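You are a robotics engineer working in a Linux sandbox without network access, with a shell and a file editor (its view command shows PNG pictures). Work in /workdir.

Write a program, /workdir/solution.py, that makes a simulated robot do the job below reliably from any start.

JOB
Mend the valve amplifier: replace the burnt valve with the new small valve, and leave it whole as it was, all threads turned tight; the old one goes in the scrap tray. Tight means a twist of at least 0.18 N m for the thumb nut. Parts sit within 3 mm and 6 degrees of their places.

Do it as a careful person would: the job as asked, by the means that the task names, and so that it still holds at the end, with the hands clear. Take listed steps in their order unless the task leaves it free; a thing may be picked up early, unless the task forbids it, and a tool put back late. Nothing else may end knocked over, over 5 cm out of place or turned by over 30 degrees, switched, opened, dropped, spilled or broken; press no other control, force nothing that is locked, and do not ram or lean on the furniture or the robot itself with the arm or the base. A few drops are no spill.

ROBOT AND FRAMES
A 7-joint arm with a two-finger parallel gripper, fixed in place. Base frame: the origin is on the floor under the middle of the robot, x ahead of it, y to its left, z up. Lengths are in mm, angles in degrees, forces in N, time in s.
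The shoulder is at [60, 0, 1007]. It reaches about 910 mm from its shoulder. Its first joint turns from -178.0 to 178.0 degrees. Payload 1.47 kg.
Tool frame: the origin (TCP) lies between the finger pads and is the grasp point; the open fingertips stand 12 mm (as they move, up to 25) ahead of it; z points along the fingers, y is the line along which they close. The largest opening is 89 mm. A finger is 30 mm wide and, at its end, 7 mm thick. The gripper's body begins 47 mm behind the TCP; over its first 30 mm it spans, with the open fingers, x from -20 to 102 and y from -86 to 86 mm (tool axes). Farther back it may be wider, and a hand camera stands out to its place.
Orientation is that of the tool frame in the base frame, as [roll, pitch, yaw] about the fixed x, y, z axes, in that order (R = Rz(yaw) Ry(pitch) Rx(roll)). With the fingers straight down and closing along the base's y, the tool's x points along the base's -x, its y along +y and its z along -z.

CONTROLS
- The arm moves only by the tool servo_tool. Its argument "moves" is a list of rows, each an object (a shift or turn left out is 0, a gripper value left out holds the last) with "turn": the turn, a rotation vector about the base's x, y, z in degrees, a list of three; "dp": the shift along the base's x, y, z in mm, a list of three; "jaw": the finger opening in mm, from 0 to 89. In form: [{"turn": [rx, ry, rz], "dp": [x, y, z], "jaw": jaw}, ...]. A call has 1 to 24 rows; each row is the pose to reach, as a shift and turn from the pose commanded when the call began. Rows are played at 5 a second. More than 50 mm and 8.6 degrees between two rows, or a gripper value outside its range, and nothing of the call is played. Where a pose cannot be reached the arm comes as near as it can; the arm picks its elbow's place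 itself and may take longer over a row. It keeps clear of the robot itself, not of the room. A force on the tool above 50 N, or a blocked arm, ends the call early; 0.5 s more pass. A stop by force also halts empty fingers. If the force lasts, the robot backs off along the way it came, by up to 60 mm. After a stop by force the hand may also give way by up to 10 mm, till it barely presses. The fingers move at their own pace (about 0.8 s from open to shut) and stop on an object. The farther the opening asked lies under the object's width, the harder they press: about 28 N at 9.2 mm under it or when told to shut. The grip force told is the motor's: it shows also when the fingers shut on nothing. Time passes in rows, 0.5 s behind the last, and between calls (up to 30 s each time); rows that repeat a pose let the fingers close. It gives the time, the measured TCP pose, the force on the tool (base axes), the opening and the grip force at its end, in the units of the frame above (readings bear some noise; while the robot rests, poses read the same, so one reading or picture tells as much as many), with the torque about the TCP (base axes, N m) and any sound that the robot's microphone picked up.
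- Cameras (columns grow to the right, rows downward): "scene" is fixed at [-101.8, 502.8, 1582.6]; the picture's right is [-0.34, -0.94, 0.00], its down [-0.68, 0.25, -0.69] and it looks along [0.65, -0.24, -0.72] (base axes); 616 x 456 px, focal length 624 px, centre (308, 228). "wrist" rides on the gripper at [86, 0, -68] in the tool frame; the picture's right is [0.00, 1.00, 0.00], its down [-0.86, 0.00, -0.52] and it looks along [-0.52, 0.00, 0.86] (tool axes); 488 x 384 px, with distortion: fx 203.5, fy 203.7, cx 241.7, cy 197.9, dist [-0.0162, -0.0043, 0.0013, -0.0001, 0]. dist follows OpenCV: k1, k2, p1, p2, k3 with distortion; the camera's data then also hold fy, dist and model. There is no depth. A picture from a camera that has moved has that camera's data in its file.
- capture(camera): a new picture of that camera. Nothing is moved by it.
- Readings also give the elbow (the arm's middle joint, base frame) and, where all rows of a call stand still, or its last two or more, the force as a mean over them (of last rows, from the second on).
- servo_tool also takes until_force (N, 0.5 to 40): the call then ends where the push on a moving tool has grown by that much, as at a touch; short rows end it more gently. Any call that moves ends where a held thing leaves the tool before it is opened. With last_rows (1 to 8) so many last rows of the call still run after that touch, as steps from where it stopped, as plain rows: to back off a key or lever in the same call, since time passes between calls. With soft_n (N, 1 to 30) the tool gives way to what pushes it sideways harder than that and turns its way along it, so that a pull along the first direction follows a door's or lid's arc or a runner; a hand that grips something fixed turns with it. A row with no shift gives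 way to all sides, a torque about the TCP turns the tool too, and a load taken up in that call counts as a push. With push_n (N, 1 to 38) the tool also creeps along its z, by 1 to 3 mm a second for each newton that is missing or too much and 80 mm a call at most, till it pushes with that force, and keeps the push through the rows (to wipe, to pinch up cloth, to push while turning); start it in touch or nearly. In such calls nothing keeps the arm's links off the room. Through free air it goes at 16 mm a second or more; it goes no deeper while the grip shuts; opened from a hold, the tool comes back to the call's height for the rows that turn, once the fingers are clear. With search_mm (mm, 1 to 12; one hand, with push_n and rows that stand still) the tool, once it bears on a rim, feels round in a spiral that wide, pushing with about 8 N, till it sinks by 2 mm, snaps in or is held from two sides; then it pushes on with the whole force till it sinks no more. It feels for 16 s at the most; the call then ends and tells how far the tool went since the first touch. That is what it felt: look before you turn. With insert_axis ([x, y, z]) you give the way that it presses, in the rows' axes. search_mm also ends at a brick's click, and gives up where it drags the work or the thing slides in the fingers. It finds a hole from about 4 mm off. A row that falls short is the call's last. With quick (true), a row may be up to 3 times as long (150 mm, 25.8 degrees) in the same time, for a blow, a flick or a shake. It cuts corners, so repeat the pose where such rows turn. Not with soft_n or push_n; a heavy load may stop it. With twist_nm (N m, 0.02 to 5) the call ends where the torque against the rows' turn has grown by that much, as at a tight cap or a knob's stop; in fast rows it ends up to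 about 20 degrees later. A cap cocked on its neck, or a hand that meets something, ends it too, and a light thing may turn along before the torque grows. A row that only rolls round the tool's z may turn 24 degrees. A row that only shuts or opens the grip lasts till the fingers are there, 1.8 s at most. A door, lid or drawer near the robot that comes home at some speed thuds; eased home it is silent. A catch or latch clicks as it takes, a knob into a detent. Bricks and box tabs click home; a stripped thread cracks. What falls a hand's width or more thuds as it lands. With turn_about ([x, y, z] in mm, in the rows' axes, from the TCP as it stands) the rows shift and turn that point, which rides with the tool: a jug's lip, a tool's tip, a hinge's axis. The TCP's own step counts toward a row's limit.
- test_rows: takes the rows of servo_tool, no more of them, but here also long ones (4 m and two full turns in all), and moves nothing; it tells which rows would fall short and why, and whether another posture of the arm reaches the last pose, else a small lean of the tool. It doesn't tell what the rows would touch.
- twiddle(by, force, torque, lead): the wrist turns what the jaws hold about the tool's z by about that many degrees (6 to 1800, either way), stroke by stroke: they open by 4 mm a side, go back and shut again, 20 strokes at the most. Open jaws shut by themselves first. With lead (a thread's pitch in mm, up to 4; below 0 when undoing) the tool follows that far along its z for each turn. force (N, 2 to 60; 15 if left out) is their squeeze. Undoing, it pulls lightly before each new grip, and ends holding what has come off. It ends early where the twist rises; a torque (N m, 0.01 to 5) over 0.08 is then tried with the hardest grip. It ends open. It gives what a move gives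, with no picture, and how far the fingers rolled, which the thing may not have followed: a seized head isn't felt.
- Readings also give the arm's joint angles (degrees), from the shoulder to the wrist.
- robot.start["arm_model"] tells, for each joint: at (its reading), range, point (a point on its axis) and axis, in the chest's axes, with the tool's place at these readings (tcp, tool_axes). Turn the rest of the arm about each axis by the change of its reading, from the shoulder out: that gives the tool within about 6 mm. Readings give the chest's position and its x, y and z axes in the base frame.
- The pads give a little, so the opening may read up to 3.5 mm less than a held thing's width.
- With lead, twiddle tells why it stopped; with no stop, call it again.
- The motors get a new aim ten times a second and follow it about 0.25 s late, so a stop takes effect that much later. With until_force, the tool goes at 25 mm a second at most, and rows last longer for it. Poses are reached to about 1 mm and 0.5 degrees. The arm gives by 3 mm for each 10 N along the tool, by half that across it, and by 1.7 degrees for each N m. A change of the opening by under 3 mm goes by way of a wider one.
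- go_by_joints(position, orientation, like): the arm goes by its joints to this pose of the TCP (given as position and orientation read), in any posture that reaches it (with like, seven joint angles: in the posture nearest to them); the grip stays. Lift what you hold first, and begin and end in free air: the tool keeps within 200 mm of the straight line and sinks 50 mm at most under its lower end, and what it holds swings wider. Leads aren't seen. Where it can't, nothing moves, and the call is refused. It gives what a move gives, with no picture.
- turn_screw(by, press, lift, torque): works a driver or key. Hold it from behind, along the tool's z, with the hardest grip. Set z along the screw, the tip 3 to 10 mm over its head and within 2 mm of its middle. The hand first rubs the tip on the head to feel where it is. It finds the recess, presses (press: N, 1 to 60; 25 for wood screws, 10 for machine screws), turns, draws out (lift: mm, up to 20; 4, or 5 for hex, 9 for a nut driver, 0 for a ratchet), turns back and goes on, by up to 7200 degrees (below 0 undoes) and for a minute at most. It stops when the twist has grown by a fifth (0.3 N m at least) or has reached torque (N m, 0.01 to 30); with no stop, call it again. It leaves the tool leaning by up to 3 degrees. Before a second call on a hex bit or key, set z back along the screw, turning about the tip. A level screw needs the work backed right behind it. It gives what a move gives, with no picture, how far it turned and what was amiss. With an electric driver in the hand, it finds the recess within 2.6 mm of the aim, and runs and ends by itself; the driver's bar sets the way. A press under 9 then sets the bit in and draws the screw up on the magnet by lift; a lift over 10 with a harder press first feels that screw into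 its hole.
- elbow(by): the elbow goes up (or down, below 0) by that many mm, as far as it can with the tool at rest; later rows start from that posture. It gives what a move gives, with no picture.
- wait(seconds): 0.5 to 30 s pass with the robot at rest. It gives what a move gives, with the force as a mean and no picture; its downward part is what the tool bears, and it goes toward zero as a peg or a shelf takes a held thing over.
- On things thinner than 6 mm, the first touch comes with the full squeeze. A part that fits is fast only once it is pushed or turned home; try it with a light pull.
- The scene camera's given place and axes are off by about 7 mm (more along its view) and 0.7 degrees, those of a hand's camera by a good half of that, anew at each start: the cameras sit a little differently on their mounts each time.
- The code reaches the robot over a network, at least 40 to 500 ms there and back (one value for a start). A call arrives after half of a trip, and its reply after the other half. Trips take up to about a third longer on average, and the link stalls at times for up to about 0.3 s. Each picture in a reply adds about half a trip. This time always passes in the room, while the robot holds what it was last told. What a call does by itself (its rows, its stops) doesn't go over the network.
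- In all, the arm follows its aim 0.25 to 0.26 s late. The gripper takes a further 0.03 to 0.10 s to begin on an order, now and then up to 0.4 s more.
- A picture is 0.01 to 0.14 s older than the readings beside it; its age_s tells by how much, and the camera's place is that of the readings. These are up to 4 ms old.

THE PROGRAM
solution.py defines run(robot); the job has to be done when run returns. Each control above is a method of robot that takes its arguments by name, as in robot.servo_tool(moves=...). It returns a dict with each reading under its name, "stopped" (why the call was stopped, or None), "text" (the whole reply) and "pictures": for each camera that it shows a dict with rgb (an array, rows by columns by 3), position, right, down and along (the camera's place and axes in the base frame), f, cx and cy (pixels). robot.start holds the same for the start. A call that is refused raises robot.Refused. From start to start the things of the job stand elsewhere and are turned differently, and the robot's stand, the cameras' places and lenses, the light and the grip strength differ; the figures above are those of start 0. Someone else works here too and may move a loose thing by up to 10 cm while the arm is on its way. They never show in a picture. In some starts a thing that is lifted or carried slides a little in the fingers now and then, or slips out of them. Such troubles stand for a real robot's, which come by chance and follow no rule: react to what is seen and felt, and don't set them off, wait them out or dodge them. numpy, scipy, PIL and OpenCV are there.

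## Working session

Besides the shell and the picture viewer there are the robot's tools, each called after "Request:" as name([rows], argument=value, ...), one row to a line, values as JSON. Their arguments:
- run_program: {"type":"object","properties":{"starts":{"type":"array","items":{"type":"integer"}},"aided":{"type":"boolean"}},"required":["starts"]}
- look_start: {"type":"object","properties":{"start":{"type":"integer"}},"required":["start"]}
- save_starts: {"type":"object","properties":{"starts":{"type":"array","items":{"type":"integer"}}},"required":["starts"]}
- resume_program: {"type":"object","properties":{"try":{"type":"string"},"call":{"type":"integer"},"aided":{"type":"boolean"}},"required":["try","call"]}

Start 0 reads:
t: 0.0
position: [378.7, 22.5, 1174.9]
orientation: [-180.0, 0.0, 180.0]
wrist_force: [0.1, 0.1, 0.1]
ft_torque: [-0.01, -0.03, -0.02]
gripper_width: 88.8
finger_force: 0.2
joint angles: [80.3, -45.4, -40.2, 105.2, -29.3, 109.9, -141.2]
elbow: [63.6, -180.3, 1242.5]
chest position: [-0.0, 0.0, 1007.0]
chest axes: [[1.0, 0.0004, 0.0], [-0.0004, 1.0, 0.0], [0.0, 0.0, 1.0]]
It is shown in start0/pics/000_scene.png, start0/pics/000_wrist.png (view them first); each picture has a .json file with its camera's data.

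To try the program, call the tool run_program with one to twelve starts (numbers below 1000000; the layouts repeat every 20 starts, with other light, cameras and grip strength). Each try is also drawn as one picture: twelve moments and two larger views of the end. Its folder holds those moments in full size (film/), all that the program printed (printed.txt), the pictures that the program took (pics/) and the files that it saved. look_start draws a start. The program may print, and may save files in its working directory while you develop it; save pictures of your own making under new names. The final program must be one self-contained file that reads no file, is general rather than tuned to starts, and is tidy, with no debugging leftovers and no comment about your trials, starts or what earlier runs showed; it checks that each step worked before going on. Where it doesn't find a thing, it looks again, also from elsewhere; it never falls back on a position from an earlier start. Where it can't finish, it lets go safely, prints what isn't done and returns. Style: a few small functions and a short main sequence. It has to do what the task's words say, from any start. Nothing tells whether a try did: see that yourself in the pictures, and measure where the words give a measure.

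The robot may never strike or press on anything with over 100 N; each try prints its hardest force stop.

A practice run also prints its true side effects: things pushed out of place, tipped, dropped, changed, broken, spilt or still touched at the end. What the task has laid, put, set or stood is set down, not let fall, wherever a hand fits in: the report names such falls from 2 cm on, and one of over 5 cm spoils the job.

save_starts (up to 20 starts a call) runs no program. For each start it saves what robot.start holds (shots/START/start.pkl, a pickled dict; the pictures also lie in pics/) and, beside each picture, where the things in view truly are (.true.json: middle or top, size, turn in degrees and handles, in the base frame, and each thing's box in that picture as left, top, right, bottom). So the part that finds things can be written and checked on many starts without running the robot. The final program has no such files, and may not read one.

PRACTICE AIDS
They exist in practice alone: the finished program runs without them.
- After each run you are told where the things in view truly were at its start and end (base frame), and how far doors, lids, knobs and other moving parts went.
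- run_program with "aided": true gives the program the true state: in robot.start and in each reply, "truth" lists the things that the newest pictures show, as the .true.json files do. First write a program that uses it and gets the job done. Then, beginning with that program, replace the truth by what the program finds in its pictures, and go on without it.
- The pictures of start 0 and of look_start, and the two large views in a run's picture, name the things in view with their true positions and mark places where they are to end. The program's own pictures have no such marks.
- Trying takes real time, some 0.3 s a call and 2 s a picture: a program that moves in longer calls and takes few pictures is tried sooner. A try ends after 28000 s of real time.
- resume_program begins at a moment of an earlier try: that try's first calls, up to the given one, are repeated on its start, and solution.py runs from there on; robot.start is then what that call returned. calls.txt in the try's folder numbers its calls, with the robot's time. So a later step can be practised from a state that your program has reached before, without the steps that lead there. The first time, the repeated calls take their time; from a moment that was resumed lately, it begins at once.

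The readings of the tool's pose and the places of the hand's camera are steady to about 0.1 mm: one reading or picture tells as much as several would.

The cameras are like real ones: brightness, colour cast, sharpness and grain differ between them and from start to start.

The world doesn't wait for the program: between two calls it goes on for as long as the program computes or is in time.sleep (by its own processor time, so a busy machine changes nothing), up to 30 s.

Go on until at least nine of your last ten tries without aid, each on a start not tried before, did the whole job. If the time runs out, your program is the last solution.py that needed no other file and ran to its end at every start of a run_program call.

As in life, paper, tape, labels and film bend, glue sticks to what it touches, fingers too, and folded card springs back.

```bash
cd /workdir; ls -laR . | head -50; cat start0/pics/*.json; nproc; free -g; python3 -c "import cv2, scipy, numpy; print(cv2.__version__, scipy.__version__, numpy.__version__)"
```

```text
.:
total 16
drwxr-xr-x  4 agent agent 4096 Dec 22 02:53 .
drwxr-xr-x 22 root  root  4096 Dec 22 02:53 ..
drwxr-xr-x  2 agent agent 4096 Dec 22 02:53 pics
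drwxr-xr-x  3 agent agent 4096 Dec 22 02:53 start0

./pics:
total 8
drwxr-xr-x 2 agent agent 4096 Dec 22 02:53 .
drwxr-xr-x 4 agent agent 4096 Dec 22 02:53 ..

./start0:
total 12
drwxr-xr-x 3 agent agent 4096 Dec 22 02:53 .
drwxr-xr-x 4 agent agent 4096 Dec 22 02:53 ..
drwxr-xr-x 2 agent agent 4096 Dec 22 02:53 pics

./start0/pics:
total 640
drwxr-xr-x 2 agent agent   4096 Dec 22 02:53 .
drwxr-xr-x 3 agent agent   4096 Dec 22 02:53 ..
-rw-r--r-- 1 agent agent    196 Jan  1  1970 000_scene.json
-rw-r--r-- 1 agent agent 387050 Jan  1  1970 000_scene.png
-rw-r--r-- 1 agent agent    273 Jan  1  1970 000_wrist.json
-rw-r--r-- 1 agent agent 248564 Jan  1  1970 000_wrist.png
{"position": [-101.8, 502.8, 1582.6], "right": [-0.3408, -0.9401, 0.0], "down": [-0.6792, 0.2462, -0.6914], "along": [0.65, -0.2357, -0.7225], "f": 623.6, "cx": 308.0, "cy": 228.0, "age_s": 0.081}{"position": [293.0, 22.4, 1243.2], "right": [-0.001, 1.0, -0.0012], "down": [0.8556, 0.0015, 0.5177], "along": [0.5177, -0.0006, -0.8556], "f": 203.5, "cx": 241.7, "cy": 197.9, "fy": 203.7, "dist": [-0.0162, -0.0043, 0.0013, -0.0001, 0], "model": "radial", "age_s": 0.048}2
               total        used        free      shared  buff/cache   available
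Mem:               3           0           3           0           0           3
Swap:              0           0           0
4.12.0 1.16.1 2.3.5
```

View /workdir/start0/pics/000_scene.png

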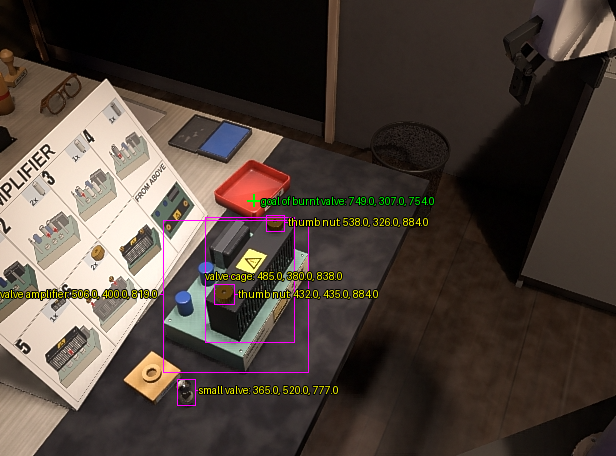

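View /workdir/start0/pics/000_wrist.png

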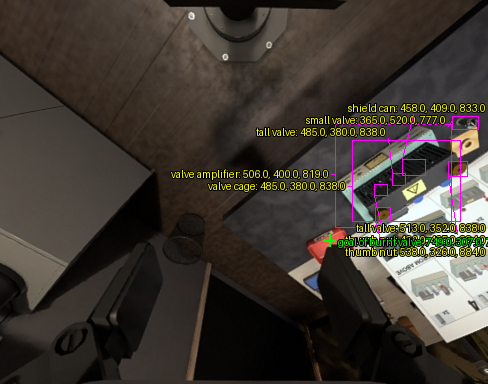

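Request:
save_starts(starts=[0,1,2,3,4,5,6,7,8,9,10,11,12,13,14,15,16,17,18,19])

```text
shots/0: start.pkl, pics/000_scene.true.json, pics/000_wrist.true.json
shots/1: start.pkl, pics/000_scene.true.json, pics/000_wrist.true.json
shots/2: start.pkl, pics/000_scene.true.json, pics/000_wrist.true.json
shots/3: start.pkl, pics/000_scene.true.json, pics/000_wrist.true.json
shots/4: start.pkl, pics/000_scene.true.json, pics/000_wrist.true.json
shots/5: start.pkl, pics/000_scene.true.json, pics/000_wrist.true.json
shots/6: start.pkl, pics/000_scene.true.json, pics/000_wrist.true.json
shots/7: start.pkl, pics/000_scene.true.json, pics/000_wrist.true.json
shots/8: start.pkl, pics/000_scene.true.json, pics/000_wrist.true.json
shots/9: start.pkl, pics/000_scene.true.json, pics/000_wrist.true.json
shots/10: start.pkl, pics/000_scene.true.json, pics/000_wrist.true.json
shots/11: start.pkl, pics/000_scene.true.json, pics/000_wrist.true.json
shots/12: start.pkl, pics/000_scene.true.json, pics/000_wrist.true.json
shots/13: start.pkl, pics/000_scene.true.json, pics/000_wrist.true.json
shots/14: start.pkl, pics/000_scene.true.json, pics/000_wrist.true.json
shots/15: start.pkl, pics/000_scene.true.json, pics/000_wrist.true.json
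shots/16: start.pkl, pics/000_scene.true.json, pics/000_wrist.true.json
shots/17: start.pkl, pics/000_scene.true.json, pics/000_wrist.true.json
shots/18: start.pkl, pics/000_scene.true.json, pics/000_wrist.true.json
shots/19: start.pkl, pics/000_scene.true.json, pics/000_wrist.true.json
```

```bash
cd /workdir; ls -R shots | head -40; cat shots/0/pics/*.true.json
```

```text
shots:
0
1
10
11
12
13
14
15
16
17
18
19
2
3
4
5
6
7
8
9

shots/0:
pics
start.pkl

shots/0/pics:
000_scene.json
000_scene.png
000_scene.true.json
000_wrist.json
000_wrist.png
000_wrist.true.json

shots/1:
pics
start.pkl

shots/1/pics:
000_scene.json
{"time_s": 0.0, "things": [{"name": "valve amplifier", "centre": [506.0, 400.0, 819.0], "size": [220.0, 140.0, 138.0], "yaw": -46.0, "tilt": 0, "foot_top_z": [750.0, 888.0], "box": [163, 220, 308, 372]}, {"name": "valve cage", "centre": [485.0, 380.0, 838.0], "size": [180.0, 50.0, 76.0], "yaw": -46.0, "tilt": 0, "foot_top_z": [800.0, 876.0], "box": [205, 217, 294, 342]}, {"name": "tall valve", "centre": [485.0, 380.0, 838.0], "size": [22.0, 22.0, 65.0], "yaw": -46.0, "tilt": 0, "foot_top_z": [805.0, 870.0]}, {"name": "tall valve", "centre": [513.0, 352.0, 838.0], "size": [22.0, 22.0, 65.0], "yaw": -46.0, "tilt": 0, "foot_top_z": [805.0, 870.0]}, {"name": "small valve", "centre": [365.0, 520.0, 777.0], "size": [21.0, 21.0, 54.0], "yaw": -57.0, "tilt": 0, "foot_top_z": [750.0, 804.0], "box": [177, 379, 195, 405]}, {"name": "shield can", "centre": [458.0, 409.0, 833.0], "size": [28.0, 28.0, 65.0], "yaw": -46.0, "tilt": 0, "foot_top_z": [800.0, 865.0]}, {"name": "thumb nut", "centre": [432.0, 435.0, 884.0], "size": [26.0, 26.0, 16.0], "yaw": -46.0, "tilt": 0, "foot_top_z": [876.0, 892.0], "box": [214, 284, 234, 304]}, {"name": "thumb nut", "centre": [538.0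, 326.0, 884.0], "size": [26.0, 26.0, 16.0], "yaw": -46.0, "tilt": 0, "foot_top_z": [876.0, 892.0], "box": [266, 215, 284, 231]}, {"name": "scrap", "top": [749.0, 307.0, 754.0], "size": [114.0, 94.0], "yaw": -53.0}]}{"time_s": 0.0, "things": [{"name": "valve amplifier", "centre": [506.0, 400.0, 819.0], "size": [220.0, 140.0, 138.0], "yaw": -46.0, "tilt": 0, "foot_top_z": [750.0, 888.0], "box": [335, 124, 451, 227]}, {"name": "valve cage", "centre": [485.0, 380.0, 838.0], "size": [180.0, 50.0, 76.0], "yaw": -46.0, "tilt": 0, "foot_top_z": [800.0, 876.0], "box": [352, 140, 460, 221]}, {"name": "tall valve", "centre": [485.0, 380.0, 838.0], "size": [22.0, 22.0, 65.0], "yaw": -46.0, "tilt": 0, "foot_top_z": [805.0, 870.0], "box": [392, 173, 405, 185]}, {"name": "tall valve", "centre": [513.0, 352.0, 838.0], "size": [22.0, 22.0, 65.0], "yaw": -46.0, "tilt": 0, "foot_top_z": [805.0, 870.0], "box": [374, 184, 387, 195]}, {"name": "small valve", "centre": [365.0, 520.0, 777.0], "size": [21.0, 21.0, 54.0], "yaw": -57.0, "tilt": 0, "foot_top_z": [750.0, 804.0], "box": [452, 116, 478, 129]}, {"name": "shield can", "centre": [458.0, 409.0, 833.0], "size": [28.0, 28.0, 65.0], "yaw": -46.0, "tilt": 0, "foot_top_z": [800.0, 865.0], "box": [402, 159, 425, 175]}, {"name": "thumb nut", "centre": [432.0, 435.0, 884.0], "size": [26.0, 26.0, 16.0], "yaw": -46.0, "tilt": 0, "foot_top_z": [876.0, 892.0], "box": [448, 161, 467, 176]}, {"name": "thumb nut", "centre": [538.0, 326.0, 884.0], "size": [26.0, 26.0, 16.0], "yaw": -46.0, "tilt": 0, "foot_top_z": [876.0, 892.0], "box": [375, 207, 390, 221]}, {"name": "scrap", "top": [749.0, 307.0, 754.0], "size": [114.0, 94.0], "yaw": -53.0}]}
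```

```bash
cd /workdir; python3 -c "
import json,pickle
for s in range(20):
    d=pickle.load(open(f'shots/{s}/start.pkl','rb'))
    print('==',s,d['position'],d['orientation'],d.get('chest_position',None))
    seen=set()
    for c in ['scene','wrist']:
        t=json.load(open(f'shots/{s}/pics/000_{c}.true.json'))
        for th in t['things']:
            k=(th['name'],tuple(th.get('centre',th.get('top'))))
            if k in seen: continue
            seen.add(k)
            print('   ',c[0],th['name'],th.get('centre',th.get('top')),th['size'],th['yaw'],th.get('foot_top_z'), {k:v for k,v in th.items() if k not in('name','centre','top','size','yaw','foot_top_z','box','tilt')})
d=pickle.load(open(f'shots/0/start.pkl','rb'))
for k,v in d.items():
    if k!='pictures': print(k,v)
print({k:{kk:(vv if kk!='rgb' else vv.shape) for kk,vv in v.items()} for k,v in d['pictures'].items()})
"
```

```text
== 0 [378.7, 22.5, 1174.9] [-180.0, 0.0, 180.0] None
    s valve amplifier [506.0, 400.0, 819.0] [220.0, 140.0, 138.0] -46.0 [750.0, 888.0] {}
    s valve cage [485.0, 380.0, 838.0] [180.0, 50.0, 76.0] -46.0 [800.0, 876.0] {}
    s tall valve [485.0, 380.0, 838.0] [22.0, 22.0, 65.0] -46.0 [805.0, 870.0] {}
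    s tall valve [513.0, 352.0, 838.0] [22.0, 22.0, 65.0] -46.0 [805.0, 870.0] {}
    s small valve [365.0, 520.0, 777.0] [21.0, 21.0, 54.0] -57.0 [750.0, 804.0] {}
    s shield can [458.0, 409.0, 833.0] [28.0, 28.0, 65.0] -46.0 [800.0, 865.0] {}
    s thumb nut [432.0, 435.0, 884.0] [26.0, 26.0, 16.0] -46.0 [876.0, 892.0] {}
    s thumb nut [538.0, 326.0, 884.0] [26.0, 26.0, 16.0] -46.0 [876.0, 892.0] {}
    s scrap [749.0, 307.0, 754.0] [114.0, 94.0] -53.0 None {}
== 1 [335.5, 415.4, 1142.6] [180.0, 0.0, -180.0] None
    s valve amplifier [418.0, 350.0, 819.0] [220.0, 140.0, 138.0] -52.0 [750.0, 888.0] {}
    s valve cage [396.0, 333.0, 838.0] [180.0, 50.0, 76.0] -52.0 [800.0, 876.0] {}
    s small valve [519.0, 475.0, 777.0] [21.0, 21.0, 54.0] 48.0 [750.0, 804.0] {}
    s thumb nut [349.0, 392.0, 884.0] [26.0, 26.0, 16.0] -52.0 [876.0, 892.0] {}
    s thumb nut [443.0, 273.0, 884.0] [26.0, 26.0, 16.0] -52.0 [876.0, 892.0] {}
    s scrap [572.0, 187.0, 754.0] [114.0, 94.0] -84.0 None {}
    s valve holder [454.0, 521.0, 762.0] [60.0, 60.0, 24.0] -24.0 [750.0, 774.0] {}
    s amplifier leaflet [603.0, 590.0, 883.0] [420.0, 193.0, 265.0] -45.0 [750.0, 1015.0] {}
== 2 [376.8, 106.9, 1173.1] [180.0, 0.0, 180.0] None
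    s valve amplifier [488.0, 361.0, 819.0] [220.0, 140.0, 138.0] -60.0 [750.0, 888.0] {}
    s valve cage [464.0, 347.0, 838.0] [180.0, 50.0, 76.0] -60.0 [800.0, 876.0] {}
    s small valve [285.0, 540.0, 777.0] [21.0, 21.0, 54.0] 94.0 [750.0, 804.0] {}
    s shield can [444.0, 382.0, 833.0] [28.0, 28.0, 65.0] -60.0 [800.0, 865.0] {}
    s thumb nut [426.0, 413.0, 884.0] [26.0, 26.0, 16.0] -60.0 [876.0, 892.0] {}
    s thumb nut [502.0, 282.0, 884.0] [26.0, 26.0, 16.0] -60.0 [876.0, 892.0] {}
    s scrap [627.0, 165.0, 754.0] [114.0, 94.0] -65.0 None {}
== 3 [379.2, 123.8, 1105.1] [-180.0, 0.0, 180.0] None
    s valve amplifier [470.0, 401.0, 819.0] [220.0, 140.0, 138.0] 7.0 [750.0, 888.0] {}
    s valve cage [473.0, 373.0, 838.0] [180.0, 50.0, 76.0] 7.0 [800.0, 876.0] {}
    s tall valve [473.0, 373.0, 838.0] [22.0, 22.0, 65.0] 7.0 [805.0, 870.0] {}
    s tall valve [513.0, 378.0, 838.0] [22.0, 22.0, 65.0] 7.0 [805.0, 870.0] {}
    s small valve [351.0, 526.0, 777.0] [21.0, 21.0, 54.0] -61.0 [750.0, 804.0] {}
    s shield can [433.0, 368.0, 833.0] [28.0, 28.0, 65.0] 7.0 [800.0, 865.0] {}
    s thumb nut [398.0, 364.0, 884.0] [26.0, 26.0, 16.0] 7.0 [876.0, 892.0] {}
    s thumb nut [549.0, 382.0, 884.0] [26.0, 26.0, 16.0] 7.0 [876.0, 892.0] {}
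    s scrap [638.0, 226.0, 754.0] [114.0, 94.0] -64.0 None {}
    s scrap tray [638.0, 226.0, 764.0] [120.0, 100.0, 28.0] -64.0 [750.0, 778.0] {}
== 4 [92.6, 352.8, 1140.8] [180.0, 0.0, 180.0] None
    s valve amplifier [380.0, 437.0, 819.0] [220.0, 140.0, 138.0] -45.0 [750.0, 888.0] {}
    s valve cage [360.0, 417.0, 838.0] [180.0, 50.0, 76.0] -45.0 [800.0, 876.0] {}
    s small valve [280.0, 611.0, 760.0] [21.0, 21.0, 54.0] 112.0 [746.0, 775.0] {}
    s shield can [332.0, 445.0, 833.0] [28.0, 28.0, 65.0] -45.0 [800.0, 865.0] {}
    s thumb nut [306.0, 470.0, 884.0] [26.0, 26.0, 16.0] -45.0 [876.0, 892.0] {}
    s thumb nut [415.0, 363.0, 884.0] [26.0, 26.0, 16.0] -45.0 [876.0, 892.0] {}
    s scrap [565.0, 275.0, 754.0] [114.0, 94.0] -65.0 None {}
== 5 [83.1, 455.1, 1176.4] [179.9, 0.0, 179.9] None
    s valve amplifier [410.0, 373.0, 819.0] [220.0, 140.0, 138.0] -37.0 [750.0, 888.0] {}
    s valve cage [393.0, 350.0, 838.0] [180.0, 50.0, 76.0] -37.0 [800.0, 876.0] {}
    s tall valve [393.0, 350.0, 838.0] [22.0, 22.0, 65.0] -37.0 [805.0, 870.0] {}
    s tall valve [424.0, 326.0, 838.0] [22.0, 22.0, 65.0] -37.0 [805.0, 870.0] {}
    s small valve [253.0, 666.0, 777.0] [21.0, 21.0, 54.0] 122.0 [750.0, 804.0] {}
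    s shield can [361.0, 375.0, 833.0] [28.0, 28.0, 65.0] -37.0 [800.0, 865.0] {}
    s thumb nut [332.0, 397.0, 884.0] [26.0, 26.0, 16.0] -37.0 [876.0, 892.0] {}
    s thumb nut [453.0, 304.0, 884.0] [26.0, 26.0, 16.0] -37.0 [876.0, 892.0] {}
    s scrap [545.0, 203.0, 754.0] [114.0, 94.0] -67.0 None {}
== 6 [409.7, -188.7, 1069.1] [180.0, 0.0, 180.0] None
    s valve amplifier [357.0, -460.0, 819.0] [220.0, 140.0, 138.0] -136.0 [750.0, 888.0] {}
    s valve cage [338.0, -440.0, 838.0] [180.0, 50.0, 76.0] -136.0 [800.0, 876.0] {}
    s tall valve [338.0, -440.0, 838.0] [22.0, 22.0, 65.0] -136.0 [805.0, 870.0] {}
    s tall valve [309.0, -468.0, 838.0] [22.0, 22.0, 65.0] -136.0 [805.0, 870.0] {}
    s small valve [592.0, -405.0, 760.0] [21.0, 21.0, 54.0] -138.0 [746.0, 775.0] {}
    s shield can [366.0, -412.0, 833.0] [28.0, 28.0, 65.0] -136.0 [800.0, 865.0] {}
    s thumb nut [392.0, -387.0, 884.0] [26.0, 26.0, 16.0] -136.0 [876.0, 892.0] {}
    s thumb nut [283.0, -493.0, 884.0] [26.0, 26.0, 16.0] -136.0 [876.0, 892.0] {}
    s scrap [223.0, -711.0, 754.0] [114.0, 94.0] -164.0 None {}
    s valve holder [543.0, -347.0, 762.0] [60.0, 60.0, 24.0] -137.0 [750.0, 774.0] {}Traceback (most recent call last):
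  File "<string>", line 13, in <module>
    print('   ',c[0],th['name'],th.get('centre',th.get('top')),th['size'],th['yaw'],th.get('foot_top_z'), {k:v for k,v in th.items() if k not in('name','centre','top','size','yaw','foot_top_z','box','tilt')})
                                                               ~~^^^^^^^^
KeyError: 'size'
```

```bash
cd /workdir; mkdir -p view; python3 -c "
from PIL import Image
for g in range(0,20,4):
    im=Image.new('RGB',(616*2,456*2))
    for i in range(4):
        a=Image.open(f'shots/{g+i}/pics/000_scene.png')
        im.paste(a,((i%2)*616,(i//2)*456))
    im.save(f'view/sc{g}.png')
"
```

```text
(no output)
```

```bash
cd /workdir; python3 -c "
import json,pickle
for s in range(6,20):
    d=pickle.load(open(f'shots/{s}/start.pkl','rb'))
    print('==',s,d['position'],d['orientation'],d['pictures']['scene']['position'], d['pictures']['scene']['along'])
    seen=set()
    for c in ['scene','wrist']:
        t=json.load(open(f'shots/{s}/pics/000_{c}.true.json'))
        for th in t['things']:
            k=(th['name'],tuple(th.get('centre',th.get('top',[]))))
            if k in seen or th['name'] in ('tall valve','valve cage','thumb nut'): continue
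            seen.add(k)
            print('   ',c[0],th['name'],th.get('centre',th.get('top')),th.get('size'),th.get('yaw'),th.get('tilt'),th.get('foot_top_z'), {k:v for k,v in th.items() if k not in('name','centre','top','size','yaw','foot_top_z','box','tilt')})
d=pickle.load(open(f'shots/0/start.pkl','rb'))
for k,v in d.items():
    if k!='pictures': print(k,v)
print({k:{kk:(vv if kk!='rgb' else vv.shape) for kk,vv in v.items()} for k,v in d['pictures'].items()})
"
```

```text
== 6 [409.7, -188.7, 1069.1] [180.0, 0.0, 180.0] [-323.4 -520.4 1588.2] [ 0.7094  0.0707 -0.7013]
    s valve amplifier [357.0, -460.0, 819.0] [220.0, 140.0, 138.0] -136.0 0 [750.0, 888.0] {}
    s small valve [592.0, -405.0, 760.0] [21.0, 21.0, 54.0] -138.0 90 [746.0, 775.0] {}
    s shield can [366.0, -412.0, 833.0] [28.0, 28.0, 65.0] -136.0 0 [800.0, 865.0] {}
    s scrap [223.0, -711.0, 754.0] [114.0, 94.0] -164.0 None None {}
    s valve holder [543.0, -347.0, 762.0] [60.0, 60.0, 24.0] -137.0 0 [750.0, 774.0] {}
    s orange patch lead [683.0, -20.0, 754.0] None None None None {'corners': [[709.0, -81.0, 757.0], [743.0, -47.0, 757.0], [664.0, 26.0, 753.0], [640.0, 3.0, 753.0]], 'top_z': 757.0}
== 7 [459.0, -61.3, 1167.3] [180.0, 0.0, 179.9] [-277.2  410.1 1847.9] [ 0.644  -0.1413 -0.7518]
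    s valve amplifier [525.0, 406.0, 819.0] [220.0, 140.0, 138.0] -34.0 0 [750.0, 888.0] {}
    s small valve [413.0, 513.0, 777.0] [21.0, 21.0, 54.0] 180.0 0 [750.0, 804.0] {}
    s shield can [476.0, 404.0, 833.0] [28.0, 28.0, 65.0] -34.0 0 [800.0, 865.0] {}
    s scrap [679.0, 205.0, 754.0] [114.0, 94.0] -61.0 None None {}
== 8 [412.3, 265.3, 1171.7] [-180.0, 0.0, -180.0] [-308.2  412.  1617. ] [ 0.6854 -0.0875 -0.7229]
    s valve amplifier [230.0, 351.0, 819.0] [220.0, 140.0, 138.0] -39.0 0 [750.0, 888.0] {}
    s small valve [214.0, 630.0, 777.0] [21.0, 21.0, 54.0] -54.0 0 [750.0, 804.0] {}
    s scrap [509.0, 266.0, 754.0] [114.0, 94.0] -74.0 None None {}
    s scrap tray [509.0, 266.0, 764.0] [120.0, 100.0, 28.0] -74.0 0 [750.0, 778.0] {}
== 9 [278.0, 404.6, 1129.6] [180.0, 0.0, 180.0] [ 495.7 -172.7 1614.9] [-0.1215  0.6219 -0.7736]
    s valve amplifier [438.0, 403.0, 819.0] [220.0, 140.0, 138.0] -55.0 0 [750.0, 888.0] {}
    s small valve [372.0, 530.0, 761.0] [21.0, 21.0, 54.0] -57.0 90 [746.0, 775.0] {}
    s shield can [393.0, 420.0, 833.0] [28.0, 28.0, 65.0] -55.0 0 [800.0, 865.0] {}
    s scrap [604.0, 253.0, 754.0] [114.0, 94.0] -23.0 None None {}
    s valve holder [291.0, 515.0, 762.0] [60.0, 60.0, 24.0] -58.0 0 [750.0, 774.0] {}
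    s amplifier leaflet [542.0, 621.0, 883.0] [420.0, 193.0, 265.0] -47.0 0 [750.0, 1015.0] {}
== 10 [291.0, 252.5, 1171.8] [-180.0, 0.0, 180.0] [ 348.9  477.5 1662.1] [ 0.3004 -0.5777 -0.759 ]
    s valve amplifier [622.0, 11.0, 819.0] [220.0, 140.0, 138.0] -95.0 0 [750.0, 888.0] {}
    s small valve [735.0, -67.0, 777.0] [21.0, 21.0, 54.0] -83.0 0 [750.0, 804.0] {}
    s shield can [597.0, 53.0, 833.0] [28.0, 28.0, 65.0] -95.0 0 [800.0, 865.0] {}
    s scrap [733.0, -233.0, 754.0] [114.0, 94.0] -113.0 None None {}
== 11 [366.2, 368.1, 1138.3] [-180.0, 0.0, 180.0] [-424.5  338.5 1434.2] [ 0.8371  0.0213 -0.5466]
    s valve amplifier [207.0, 452.0, 819.0] [220.0, 140.0, 138.0] -47.0 0 [750.0, 888.0] {}
    s small valve [346.0, 581.0, 777.0] [21.0, 21.0, 54.0] -86.0 0 [750.0, 804.0] {}
    s shield can [160.0, 462.0, 833.0] [28.0, 28.0, 65.0] -47.0 0 [800.0, 865.0] {}
    s scrap [625.0, 262.0, 754.0] [114.0, 94.0] -44.0 None None {}
    s amplifier leaflet [533.0, 590.0, 883.0] [420.0, 193.0, 265.0] -45.0 0 [750.0, 1015.0] {}
    s valve holder [281.0, 556.0, 762.0] [60.0, 60.0, 24.0] -36.0 0 [750.0, 774.0] {}
== 12 [381.5, 88.1, 1093.7] [-180.0, 0.0, 180.0] [ -23.8  652.  1602.3] [ 0.5586 -0.2907 -0.7768]
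    s valve amplifier [499.0, 490.0, 819.0] [220.0, 140.0, 138.0] -12.0 0 [750.0, 888.0] {}
    s small valve [411.0, 726.0, 777.0] [21.0, 21.0, 54.0] 61.0 0 [750.0, 804.0] {}
    s shield can [454.0, 471.0, 833.0] [28.0, 28.0, 65.0] -12.0 0 [800.0, 865.0] {}
    s scrap [666.0, 319.0, 754.0] [114.0, 94.0] -40.0 None None {}
== 13 [391.6, -5.9, 1090.4] [-180.0, 0.0, -180.0] [-120.5  482.2 1618. ] [ 0.6329 -0.1841 -0.752 ]
    s valve amplifier [535.0, 456.0, 819.0] [220.0, 140.0, 138.0] -79.0 0 [750.0, 888.0] {}
    s small valve [367.0, 699.0, 777.0] [21.0, 21.0, 54.0] -123.0 0 [750.0, 804.0] {}
    s shield can [500.0, 490.0, 833.0] [28.0, 28.0, 65.0] -79.0 0 [800.0, 865.0] {}
    s scrap [692.0, 268.0, 754.0] [114.0, 94.0] -72.0 None None {}
== 14 [190.4, 373.7, 1158.5] [180.0, 0.0, 180.0] [ 681.1 -327.4 1435.2] [-0.2127  0.8038 -0.5556]
    s valve amplifier [532.0, 444.0, 819.0] [220.0, 140.0, 138.0] 2.0 0 [750.0, 888.0] {}
    s small valve [375.0, 508.0, 777.0] [21.0, 21.0, 54.0] -7.0 0 [750.0, 804.0] {}
    s shield can [492.0, 414.0, 833.0] [28.0, 28.0, 65.0] 2.0 0 [800.0, 865.0] {}
    s scrap [734.0, 320.0, 754.0] [114.0, 94.0] -70.0 None None {}
== 15 [358.8, 292.5, 1145.4] [180.0, 0.0, -180.0] [ 535.4 -617.4 1625.5] [-0.093   0.8128 -0.575 ]
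    s valve amplifier [457.0, 405.0, 819.0] [220.0, 140.0, 138.0] -36.0 0 [750.0, 888.0] {}
    s small valve [322.0, 587.0, 777.0] [21.0, 21.0, 54.0] 176.0 0 [750.0, 804.0] {}
    s shield can [408.0, 406.0, 833.0] [28.0, 28.0, 65.0] -36.0 0 [800.0, 865.0] {}
    s scrap [632.0, 269.0, 754.0] [114.0, 94.0] -38.0 None None {}
== 16 [111.3, 452.5, 1103.4] [180.0, 0.0, 180.0] [ 432.8 -312.6 1922.2] [-0.0638  0.5771 -0.8142]
    s valve amplifier [372.0, 427.0, 819.0] [220.0, 140.0, 138.0] -87.0 0 [750.0, 888.0] {}
    s small valve [243.0, 667.0, 777.0] [21.0, 21.0, 54.0] 75.0 0 [750.0, 804.0] {}
    s shield can [342.0, 466.0, 833.0] [28.0, 28.0, 65.0] -87.0 0 [800.0, 865.0] {}
    s scrap [543.0, 243.0, 754.0] [114.0, 94.0] -28.0 None None {}
    s valve holder [239.0, 545.0, 762.0] [60.0, 60.0, 24.0] -44.0 0 [750.0, 774.0] {}
== 17 [358.6, 157.4, 1158.8] [-180.0, 0.0, -180.0] [ 145.8 -616.4 1569.3] [ 0.4413  0.586  -0.6796]
    s valve amplifier [576.0, -50.0, 819.0] [220.0, 140.0, 138.0] -95.0 0 [750.0, 888.0] {}
    s small valve [633.0, 174.0, 777.0] [21.0, 21.0, 54.0] 32.0 0 [750.0, 804.0] {}
    s shield can [551.0, -8.0, 833.0] [28.0, 28.0, 65.0] -95.0 0 [800.0, 865.0] {}
    s scrap [657.0, -337.0, 754.0] [114.0, 94.0] -111.0 None None {}
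== 18 [453.1, 223.7, 1129.9] [180.0, 0.0, -180.0] [ 251.6 -462.2 1590.1] [ 0.3102  0.5462 -0.778 ]
    s valve amplifier [598.0, -24.0, 819.0] [220.0, 140.0, 138.0] -85.0 0 [750.0, 888.0] {}
    s small valve [713.0, 58.0, 777.0] [21.0, 21.0, 54.0] -89.0 0 [750.0, 804.0] {}
    s scrap [584.0, -235.0, 754.0] [114.0, 94.0] -95.0 None None {}
    s valve holder [667.0, 253.0, 762.0] [60.0, 60.0, 24.0] -107.0 0 [750.0, 774.0] {}
== 19 [332.6, 321.9, 1161.0] [-180.0, 0.0, -180.0] [ 563.9 -331.2 1485.1] [-0.2302  0.745  -0.6261]
    s valve amplifier [387.0, 407.0, 819.0] [220.0, 140.0, 138.0] -1.0 0 [750.0, 888.0] {}
    s small valve [232.0, 578.0, 777.0] [21.0, 21.0, 54.0] -166.0 0 [750.0, 804.0] {}
    s shield can [347.0, 380.0, 833.0] [28.0, 28.0, 65.0] -1.0 0 [800.0, 865.0] {}
    s scrap [604.0, 250.0, 754.0] [114.0, 94.0] -19.0 None None {}
stopped None
text t: 0.0
position: [378.7, 22.5, 1174.9]
orientation: [-180.0, 0.0, 180.0]
wrist_force: [0.1, 0.1, 0.1]
ft_torque: [-0.01, -0.03, -0.02]
gripper_width: 88.8
finger_force: 0.2
joint angles: [80.3, -45.4, -40.2, 105.2, -29.3, 109.9, -141.2]
elbow: [63.6, -180.3, 1242.5]
chest position: [-0.0, 0.0, 1007.0]
chest axes: [[1.0, 0.0004, 0.0], [-0.0004, 1.0, 0.0], [0.0, 0.0, 1.0]]
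t 0.0
position [378.7, 22.5, 1174.9]
orientation [-180.0, 0.0, 180.0]
wrist_force [0.1, 0.1, 0.1]
ft_torque [-0.01, -0.03, -0.02]
gripper_width 88.8
finger_force 0.2
joint angles [80.3, -45.4, -40.2, 105.2, -29.3, 109.9, -141.2]
elbow [63.6, -180.3, 1242.5]
chest position [-0.0, 0.0, 1007.0]
chest axes [[1.0, 0.0004, 0.0], [-0.0004, 1.0, 0.0], [0.0, 0.0, 1.0]]
arm_model {'at': [80.34, -45.4, -40.18, 105.21, -29.26, 109.92, -141.15], 'range': [[-175.0, 175.0], [-116.0, 118.0], [-175.0, 175.0], [-3.0, 181.0], [-175.0, 175.0], [-95.0, 178.0], [-175.0, 175.0]], 'point': [[60.0, 0.0, 0.0], [60.0, 0.0, 0.0], [25.0, -205.7, 205.7], [63.1, -183.6, 234.3], [319.6, -25.4, 414.6], [319.6, -25.4, 414.6], [378.8, 22.2, 317.6]], 'axis': [[0.0, 0.0, 1.0], [-0.9858, 0.1677, 0.0], [-0.1194, -0.702, 0.7021], [-0.6772, 0.5748, 0.4594], [0.732, 0.59, 0.3407], [-0.6276, 0.7786, 0.0], [0.0001, 0.0, -1.0]], 'slides': [False, False, False, False, False, False, False], 'tcp': [378.8, 22.3, 167.8], 'tool_axes': [[-1.0, -0.0004, -0.0001], [-0.0004, 1.0, 0.0], [0.0001, 0.0, -1.0]]}
{'scene': {'position': array([-101.8,  502.8, 1582.6]), 'right': array([-0.3408, -0.9401,  0.    ]), 'down': array([-0.6792,  0.2462, -0.6914]), 'along': array([ 0.65  , -0.2357, -0.7225]), 'f': 623.6, 'cx': 308.0, 'cy': 228.0, 'age_s': 0.081, 'rgb': (456, 616, 3)}, 'wrist': {'position': array([ 293. ,   22.4, 1243.2]), 'right': array([-0.001 ,  1.    , -0.0012]), 'down': array([0.8556, 0.0015, 0.5177]), 'along': array([ 5.177e-01, -6.000e-04, -8.556e-01]), 'f': 203.5, 'cx': 241.7, 'cy': 197.9, 'fy': 203.7, 'dist': array([-0.0162, -0.0043,  0.0013, -0.0001,  0.    ]), 'model': 'radial', 'age_s': 0.048, 'rgb': (384, 488, 3)}}
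```

View /workdir/view/sc0.png

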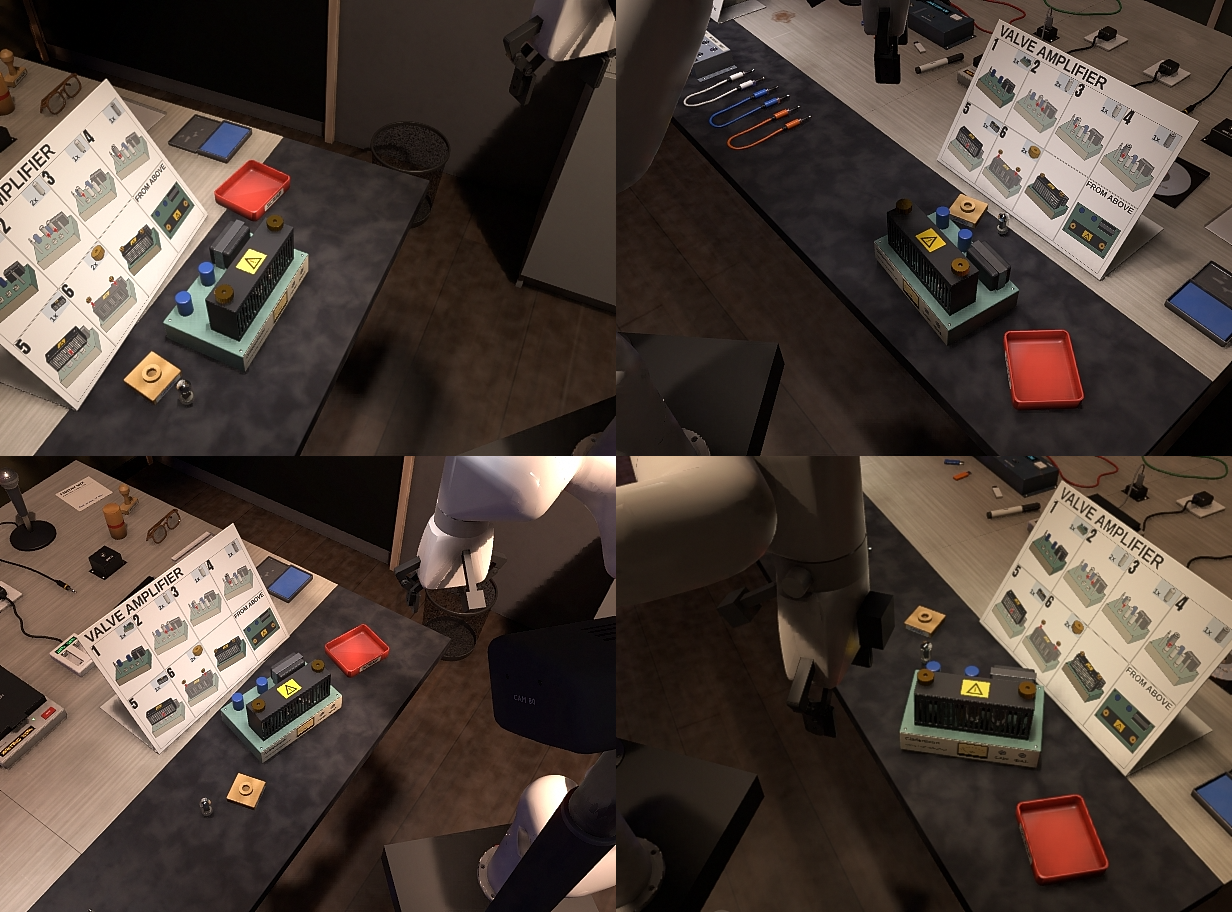

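View /workdir/view/sc4.png

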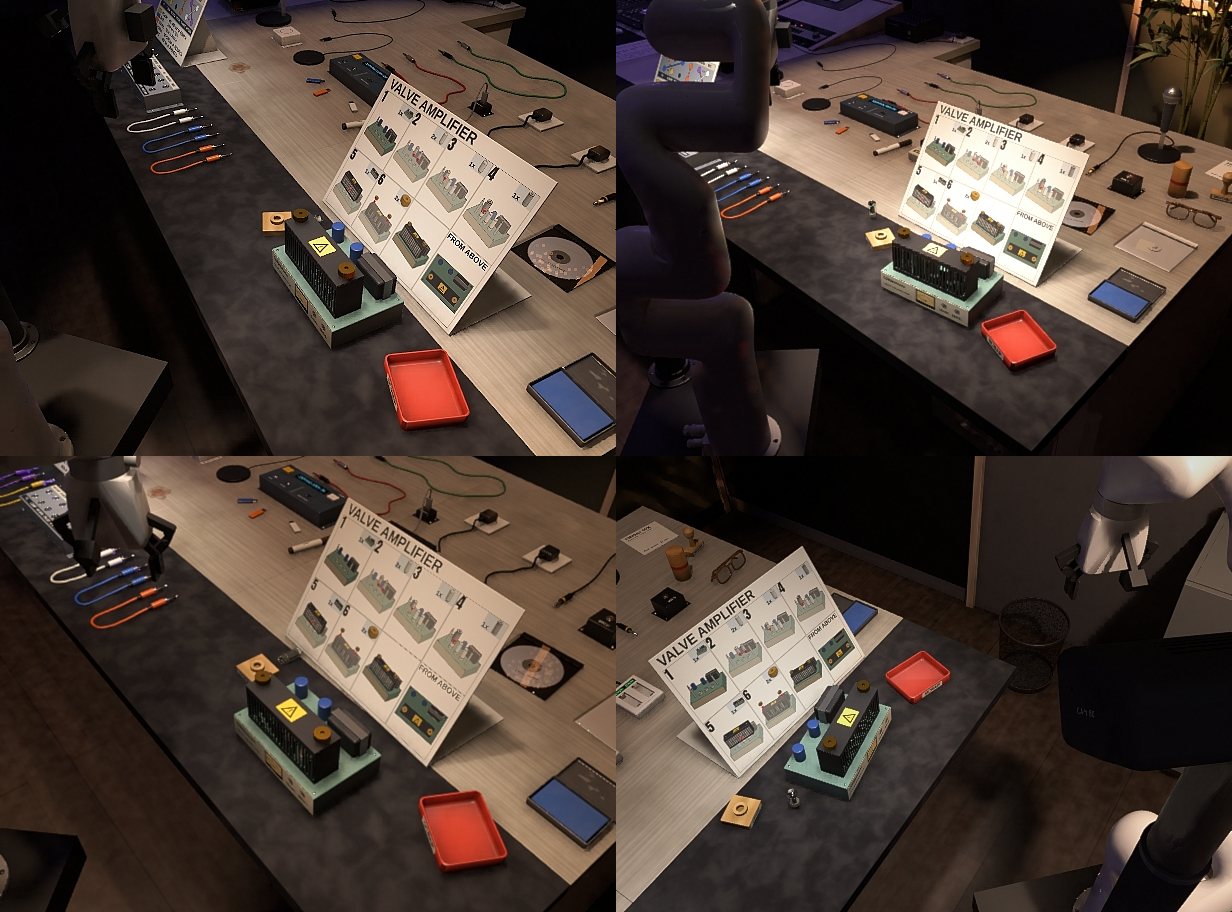

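View /workdir/view/sc8.png

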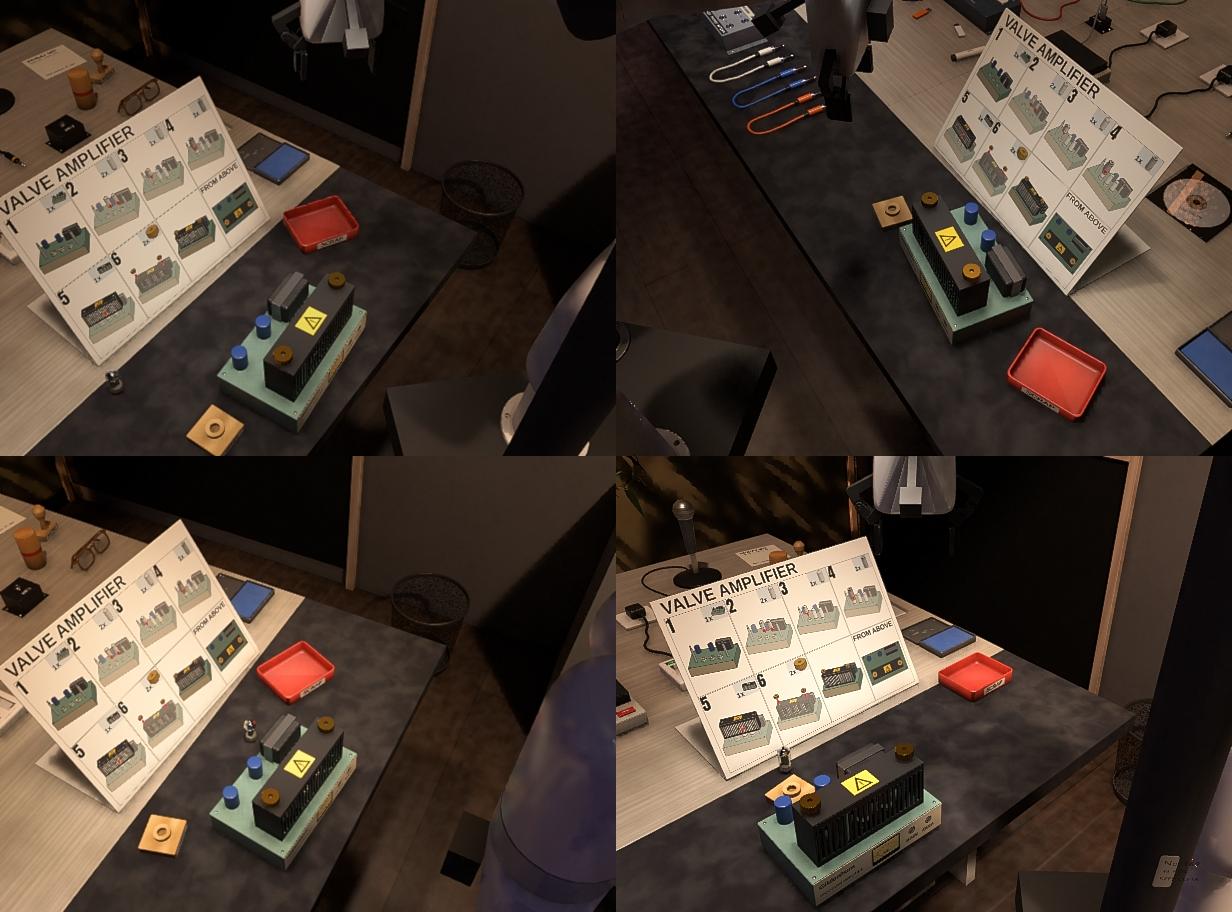

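View /workdir/view/sc12.png

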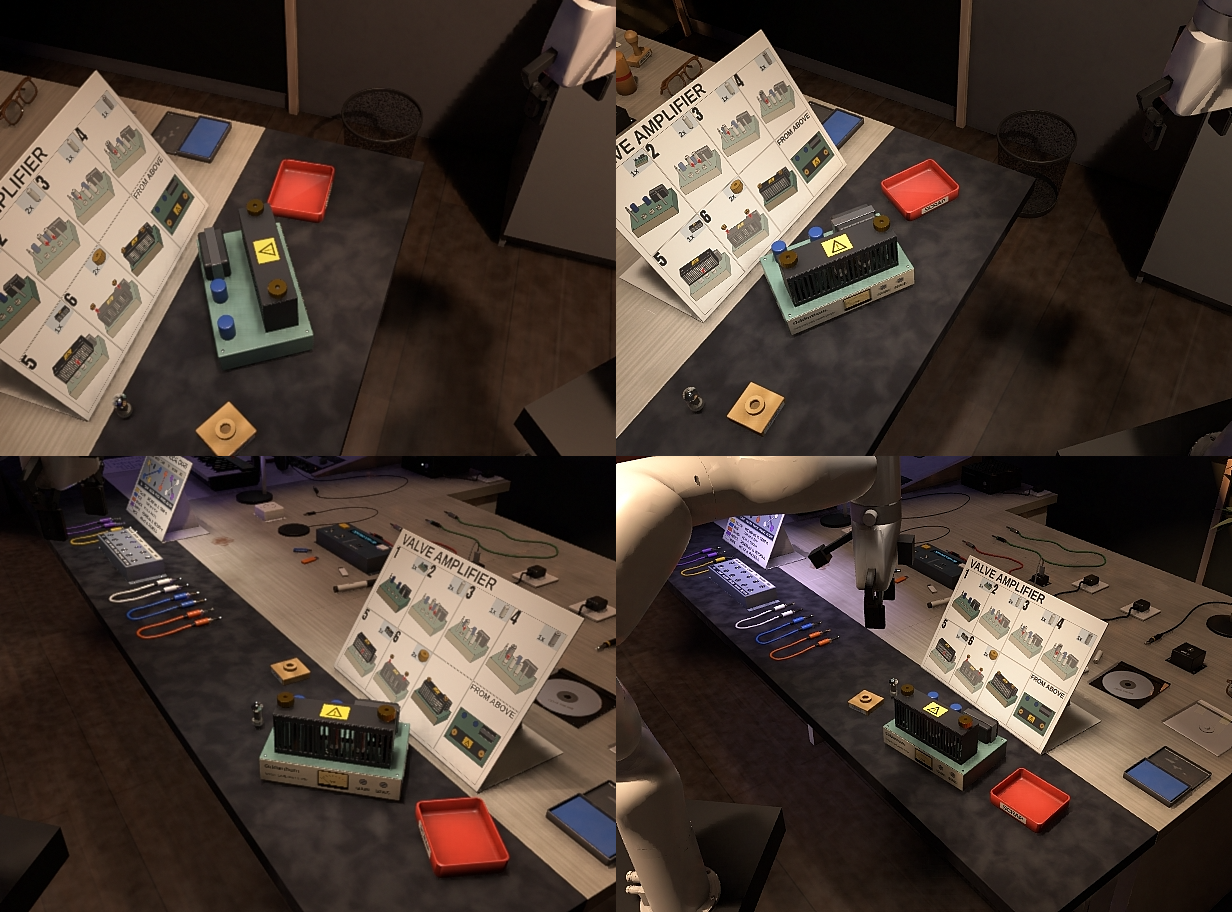

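View /workdir/view/sc16.png

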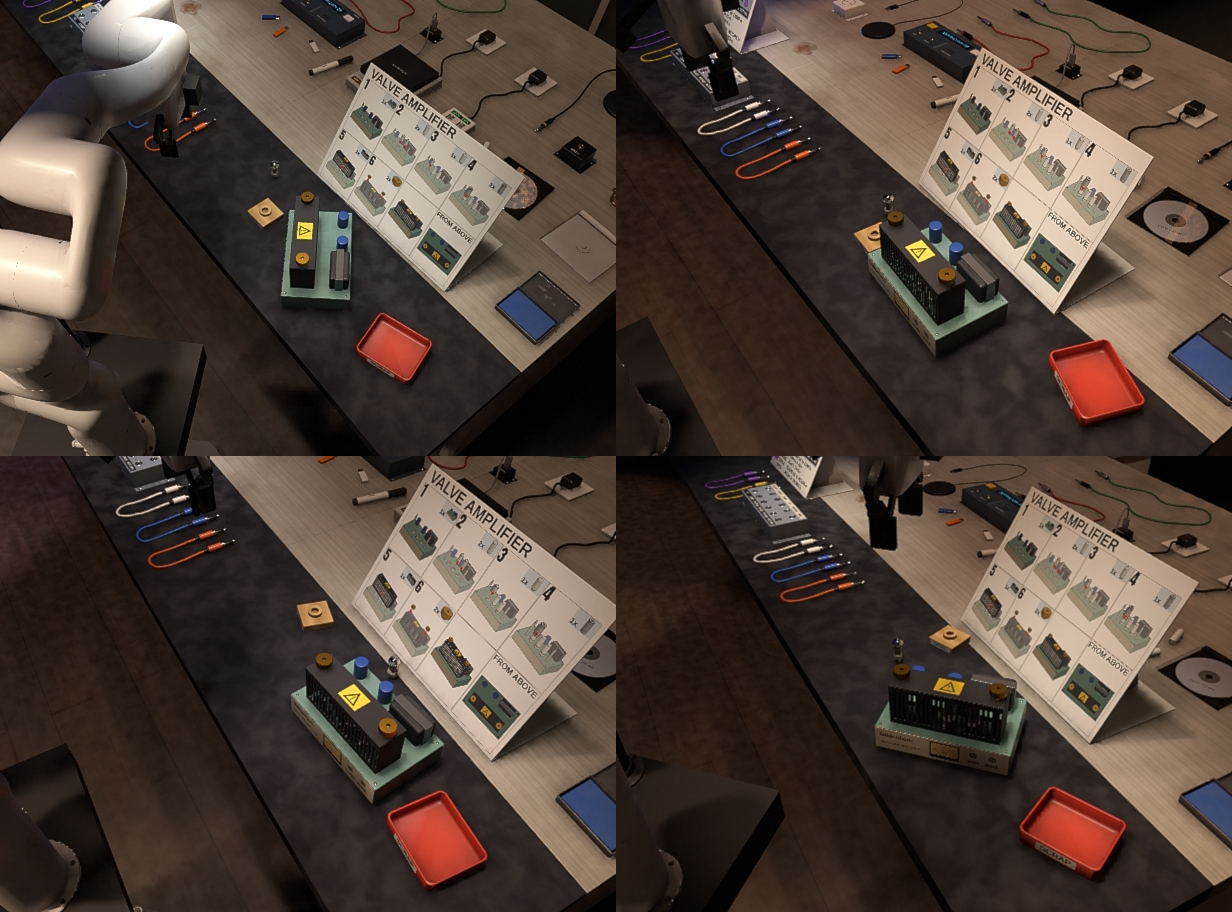

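```bash
cd /workdir; cat > lib0.py <<'EOF'
import numpy as np, json, math
from scipy.spatial.transform import Rotation as Rot

def rot_of(r): return Rot.from_euler('xyz', r['orientation'], degrees=True).as_matrix()
def Rz(a): return Rot.from_euler('z', a, degrees=True).as_matrix()
def down(yaw, tilt=0.0):
    """tool pointing down, tool x along heading yaw; tilt about tool y"""
    c,s=math.cos(math.radians(yaw)),math.sin(math.radians(yaw))
    R=np.array([[c,s,0],[s,-c,0],[0,0,-1.0]])
    return R@Rot.from_euler('y',tilt,degrees=True).as_matrix()
CAM_P=np.array([86,0,-68.])
CAM_R=np.array([[0,1,0],[-0.8556,0,-0.5177],[-0.5177,0,0.8556]]).T

class Arm:
    def __init__(s, robot):
        s.robot=robot; s.r=robot.start; s.sync()
    def sync(s):
        s.p=np.array(s.r['position'],float); s.R=rot_of(s.r)
    def move(s,p=None,R=None,jaw=None,step=40,ang=8,**kw):
        p=s.p if p is None else np.array(p,float); R=s.R if R is None else R
        dp=p-s.p; rv=Rot.from_matrix(R@s.R.T).as_rotvec(degrees=True)
        n=max(1,int(math.ceil(max(np.linalg.norm(dp)/step,np.linalg.norm(rv)/ang))))
        k=0
        while k<n:
            m=min(24,n-k)
            rows=[]
            for i in range(1,m+1):
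                row={'dp':(dp*i/n).tolist(),'turn':(rv*i/n).tolist()}
                if jaw is not None: row['jaw']=jaw
                rows.append(row)
            s.r=s.robot.servo_tool(moves=rows,**kw)
            k+=m
            if s.r['stopped']:
                print('STOPPED',s.r['text']); s.sync(); return s.r
        s.p,s.R=p,R
        return s.r
    def cam_to(s,cam_pos,along,right):
        along=np.array(along,float);along/=np.linalg.norm(along)
        right=np.array(right,float);right-=along*(right@along);right/=np.linalg.norm(right)
        C=np.array([right,np.cross(along,right),along]).T
        R=C@CAM_R.T
        return np.array(cam_pos)-R@CAM_P,R
EOF
cat > solution.py <<'EOF'
import sys; sys.path.insert(0,'/workdir')
import os
print(os.getcwd(), os.listdir('.'))
EOF
cat lib0.py > solution.py; cat >> solution.py <<'EOF'
import os
def run(robot):
    print(os.getcwd(), os.listdir('.'))
    print(robot.start.get('truth'))
    a=Arm(robot)
    r=a.move([400,330,1080],down(-135))
    print(r['text']); print(r.keys(), r['pictures'].keys())
    r=robot.capture(camera='wrist'); print(r['text']); print(r.keys(), r.get('truth'))
    # over amp
    r=a.move([485,380,960],down(-136)); print(r['text'])
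    robot.capture(camera='wrist')
    r=a.move([432,435,915],down(-136)); print(r['text'])
    robot.capture(camera='wrist')
    r=a.move([432,435,960],down(-136))
    r=a.move([365,520,960],down(-136))
    r=a.move([365,520,835],down(-136)); print(r['text'])
    robot.capture(camera='wrist')
    r=a.move([365,520,1000],down(-136))
    for dx in (-120,0,120):
        u=np.array([0.707,-0.707,0]); n=np.array([0.707,0.707,0])
        c=np.array([680,510,900.])+u*dx
        al=n*0.9+np.array([0,0,-0.45]); al/=np.linalg.norm(al)
        p,R=a.cam_to(c-al*250,al,u)
        print(p)
        r=a.move(p,R); print(r['text'])
        robot.capture(camera='wrist')
    robot.capture(camera='scene')
EOF
```

```text
(no output)
```

Request:
look_start(start=1)

```text
t: 0.0
position: [335.5, 415.4, 1142.6]
orientation: [180.0, 0.0, -180.0]
wrist_force: [0.3, 0.1, 0.8]
ft_torque: [0.02, -0.04, -0.04]
gripper_width: 88.7
finger_force: 0.1
joint angles: [56.2, 6.4, 0.2, 80.2, 0.0, 93.3, -123.6]
elbow: [110.9, 70.9, 1293.2]
chest position: [-0.0, -0.0, 1007.1]
chest axes: [[1.0, 0.0004, 0.0], [-0.0004, 1.0, 0.0], [0.0, 0.0, 1.0]]
pictures: runs/002_start1/pics/000_scene.png, runs/002_start1/pics/000_wrist.png
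```

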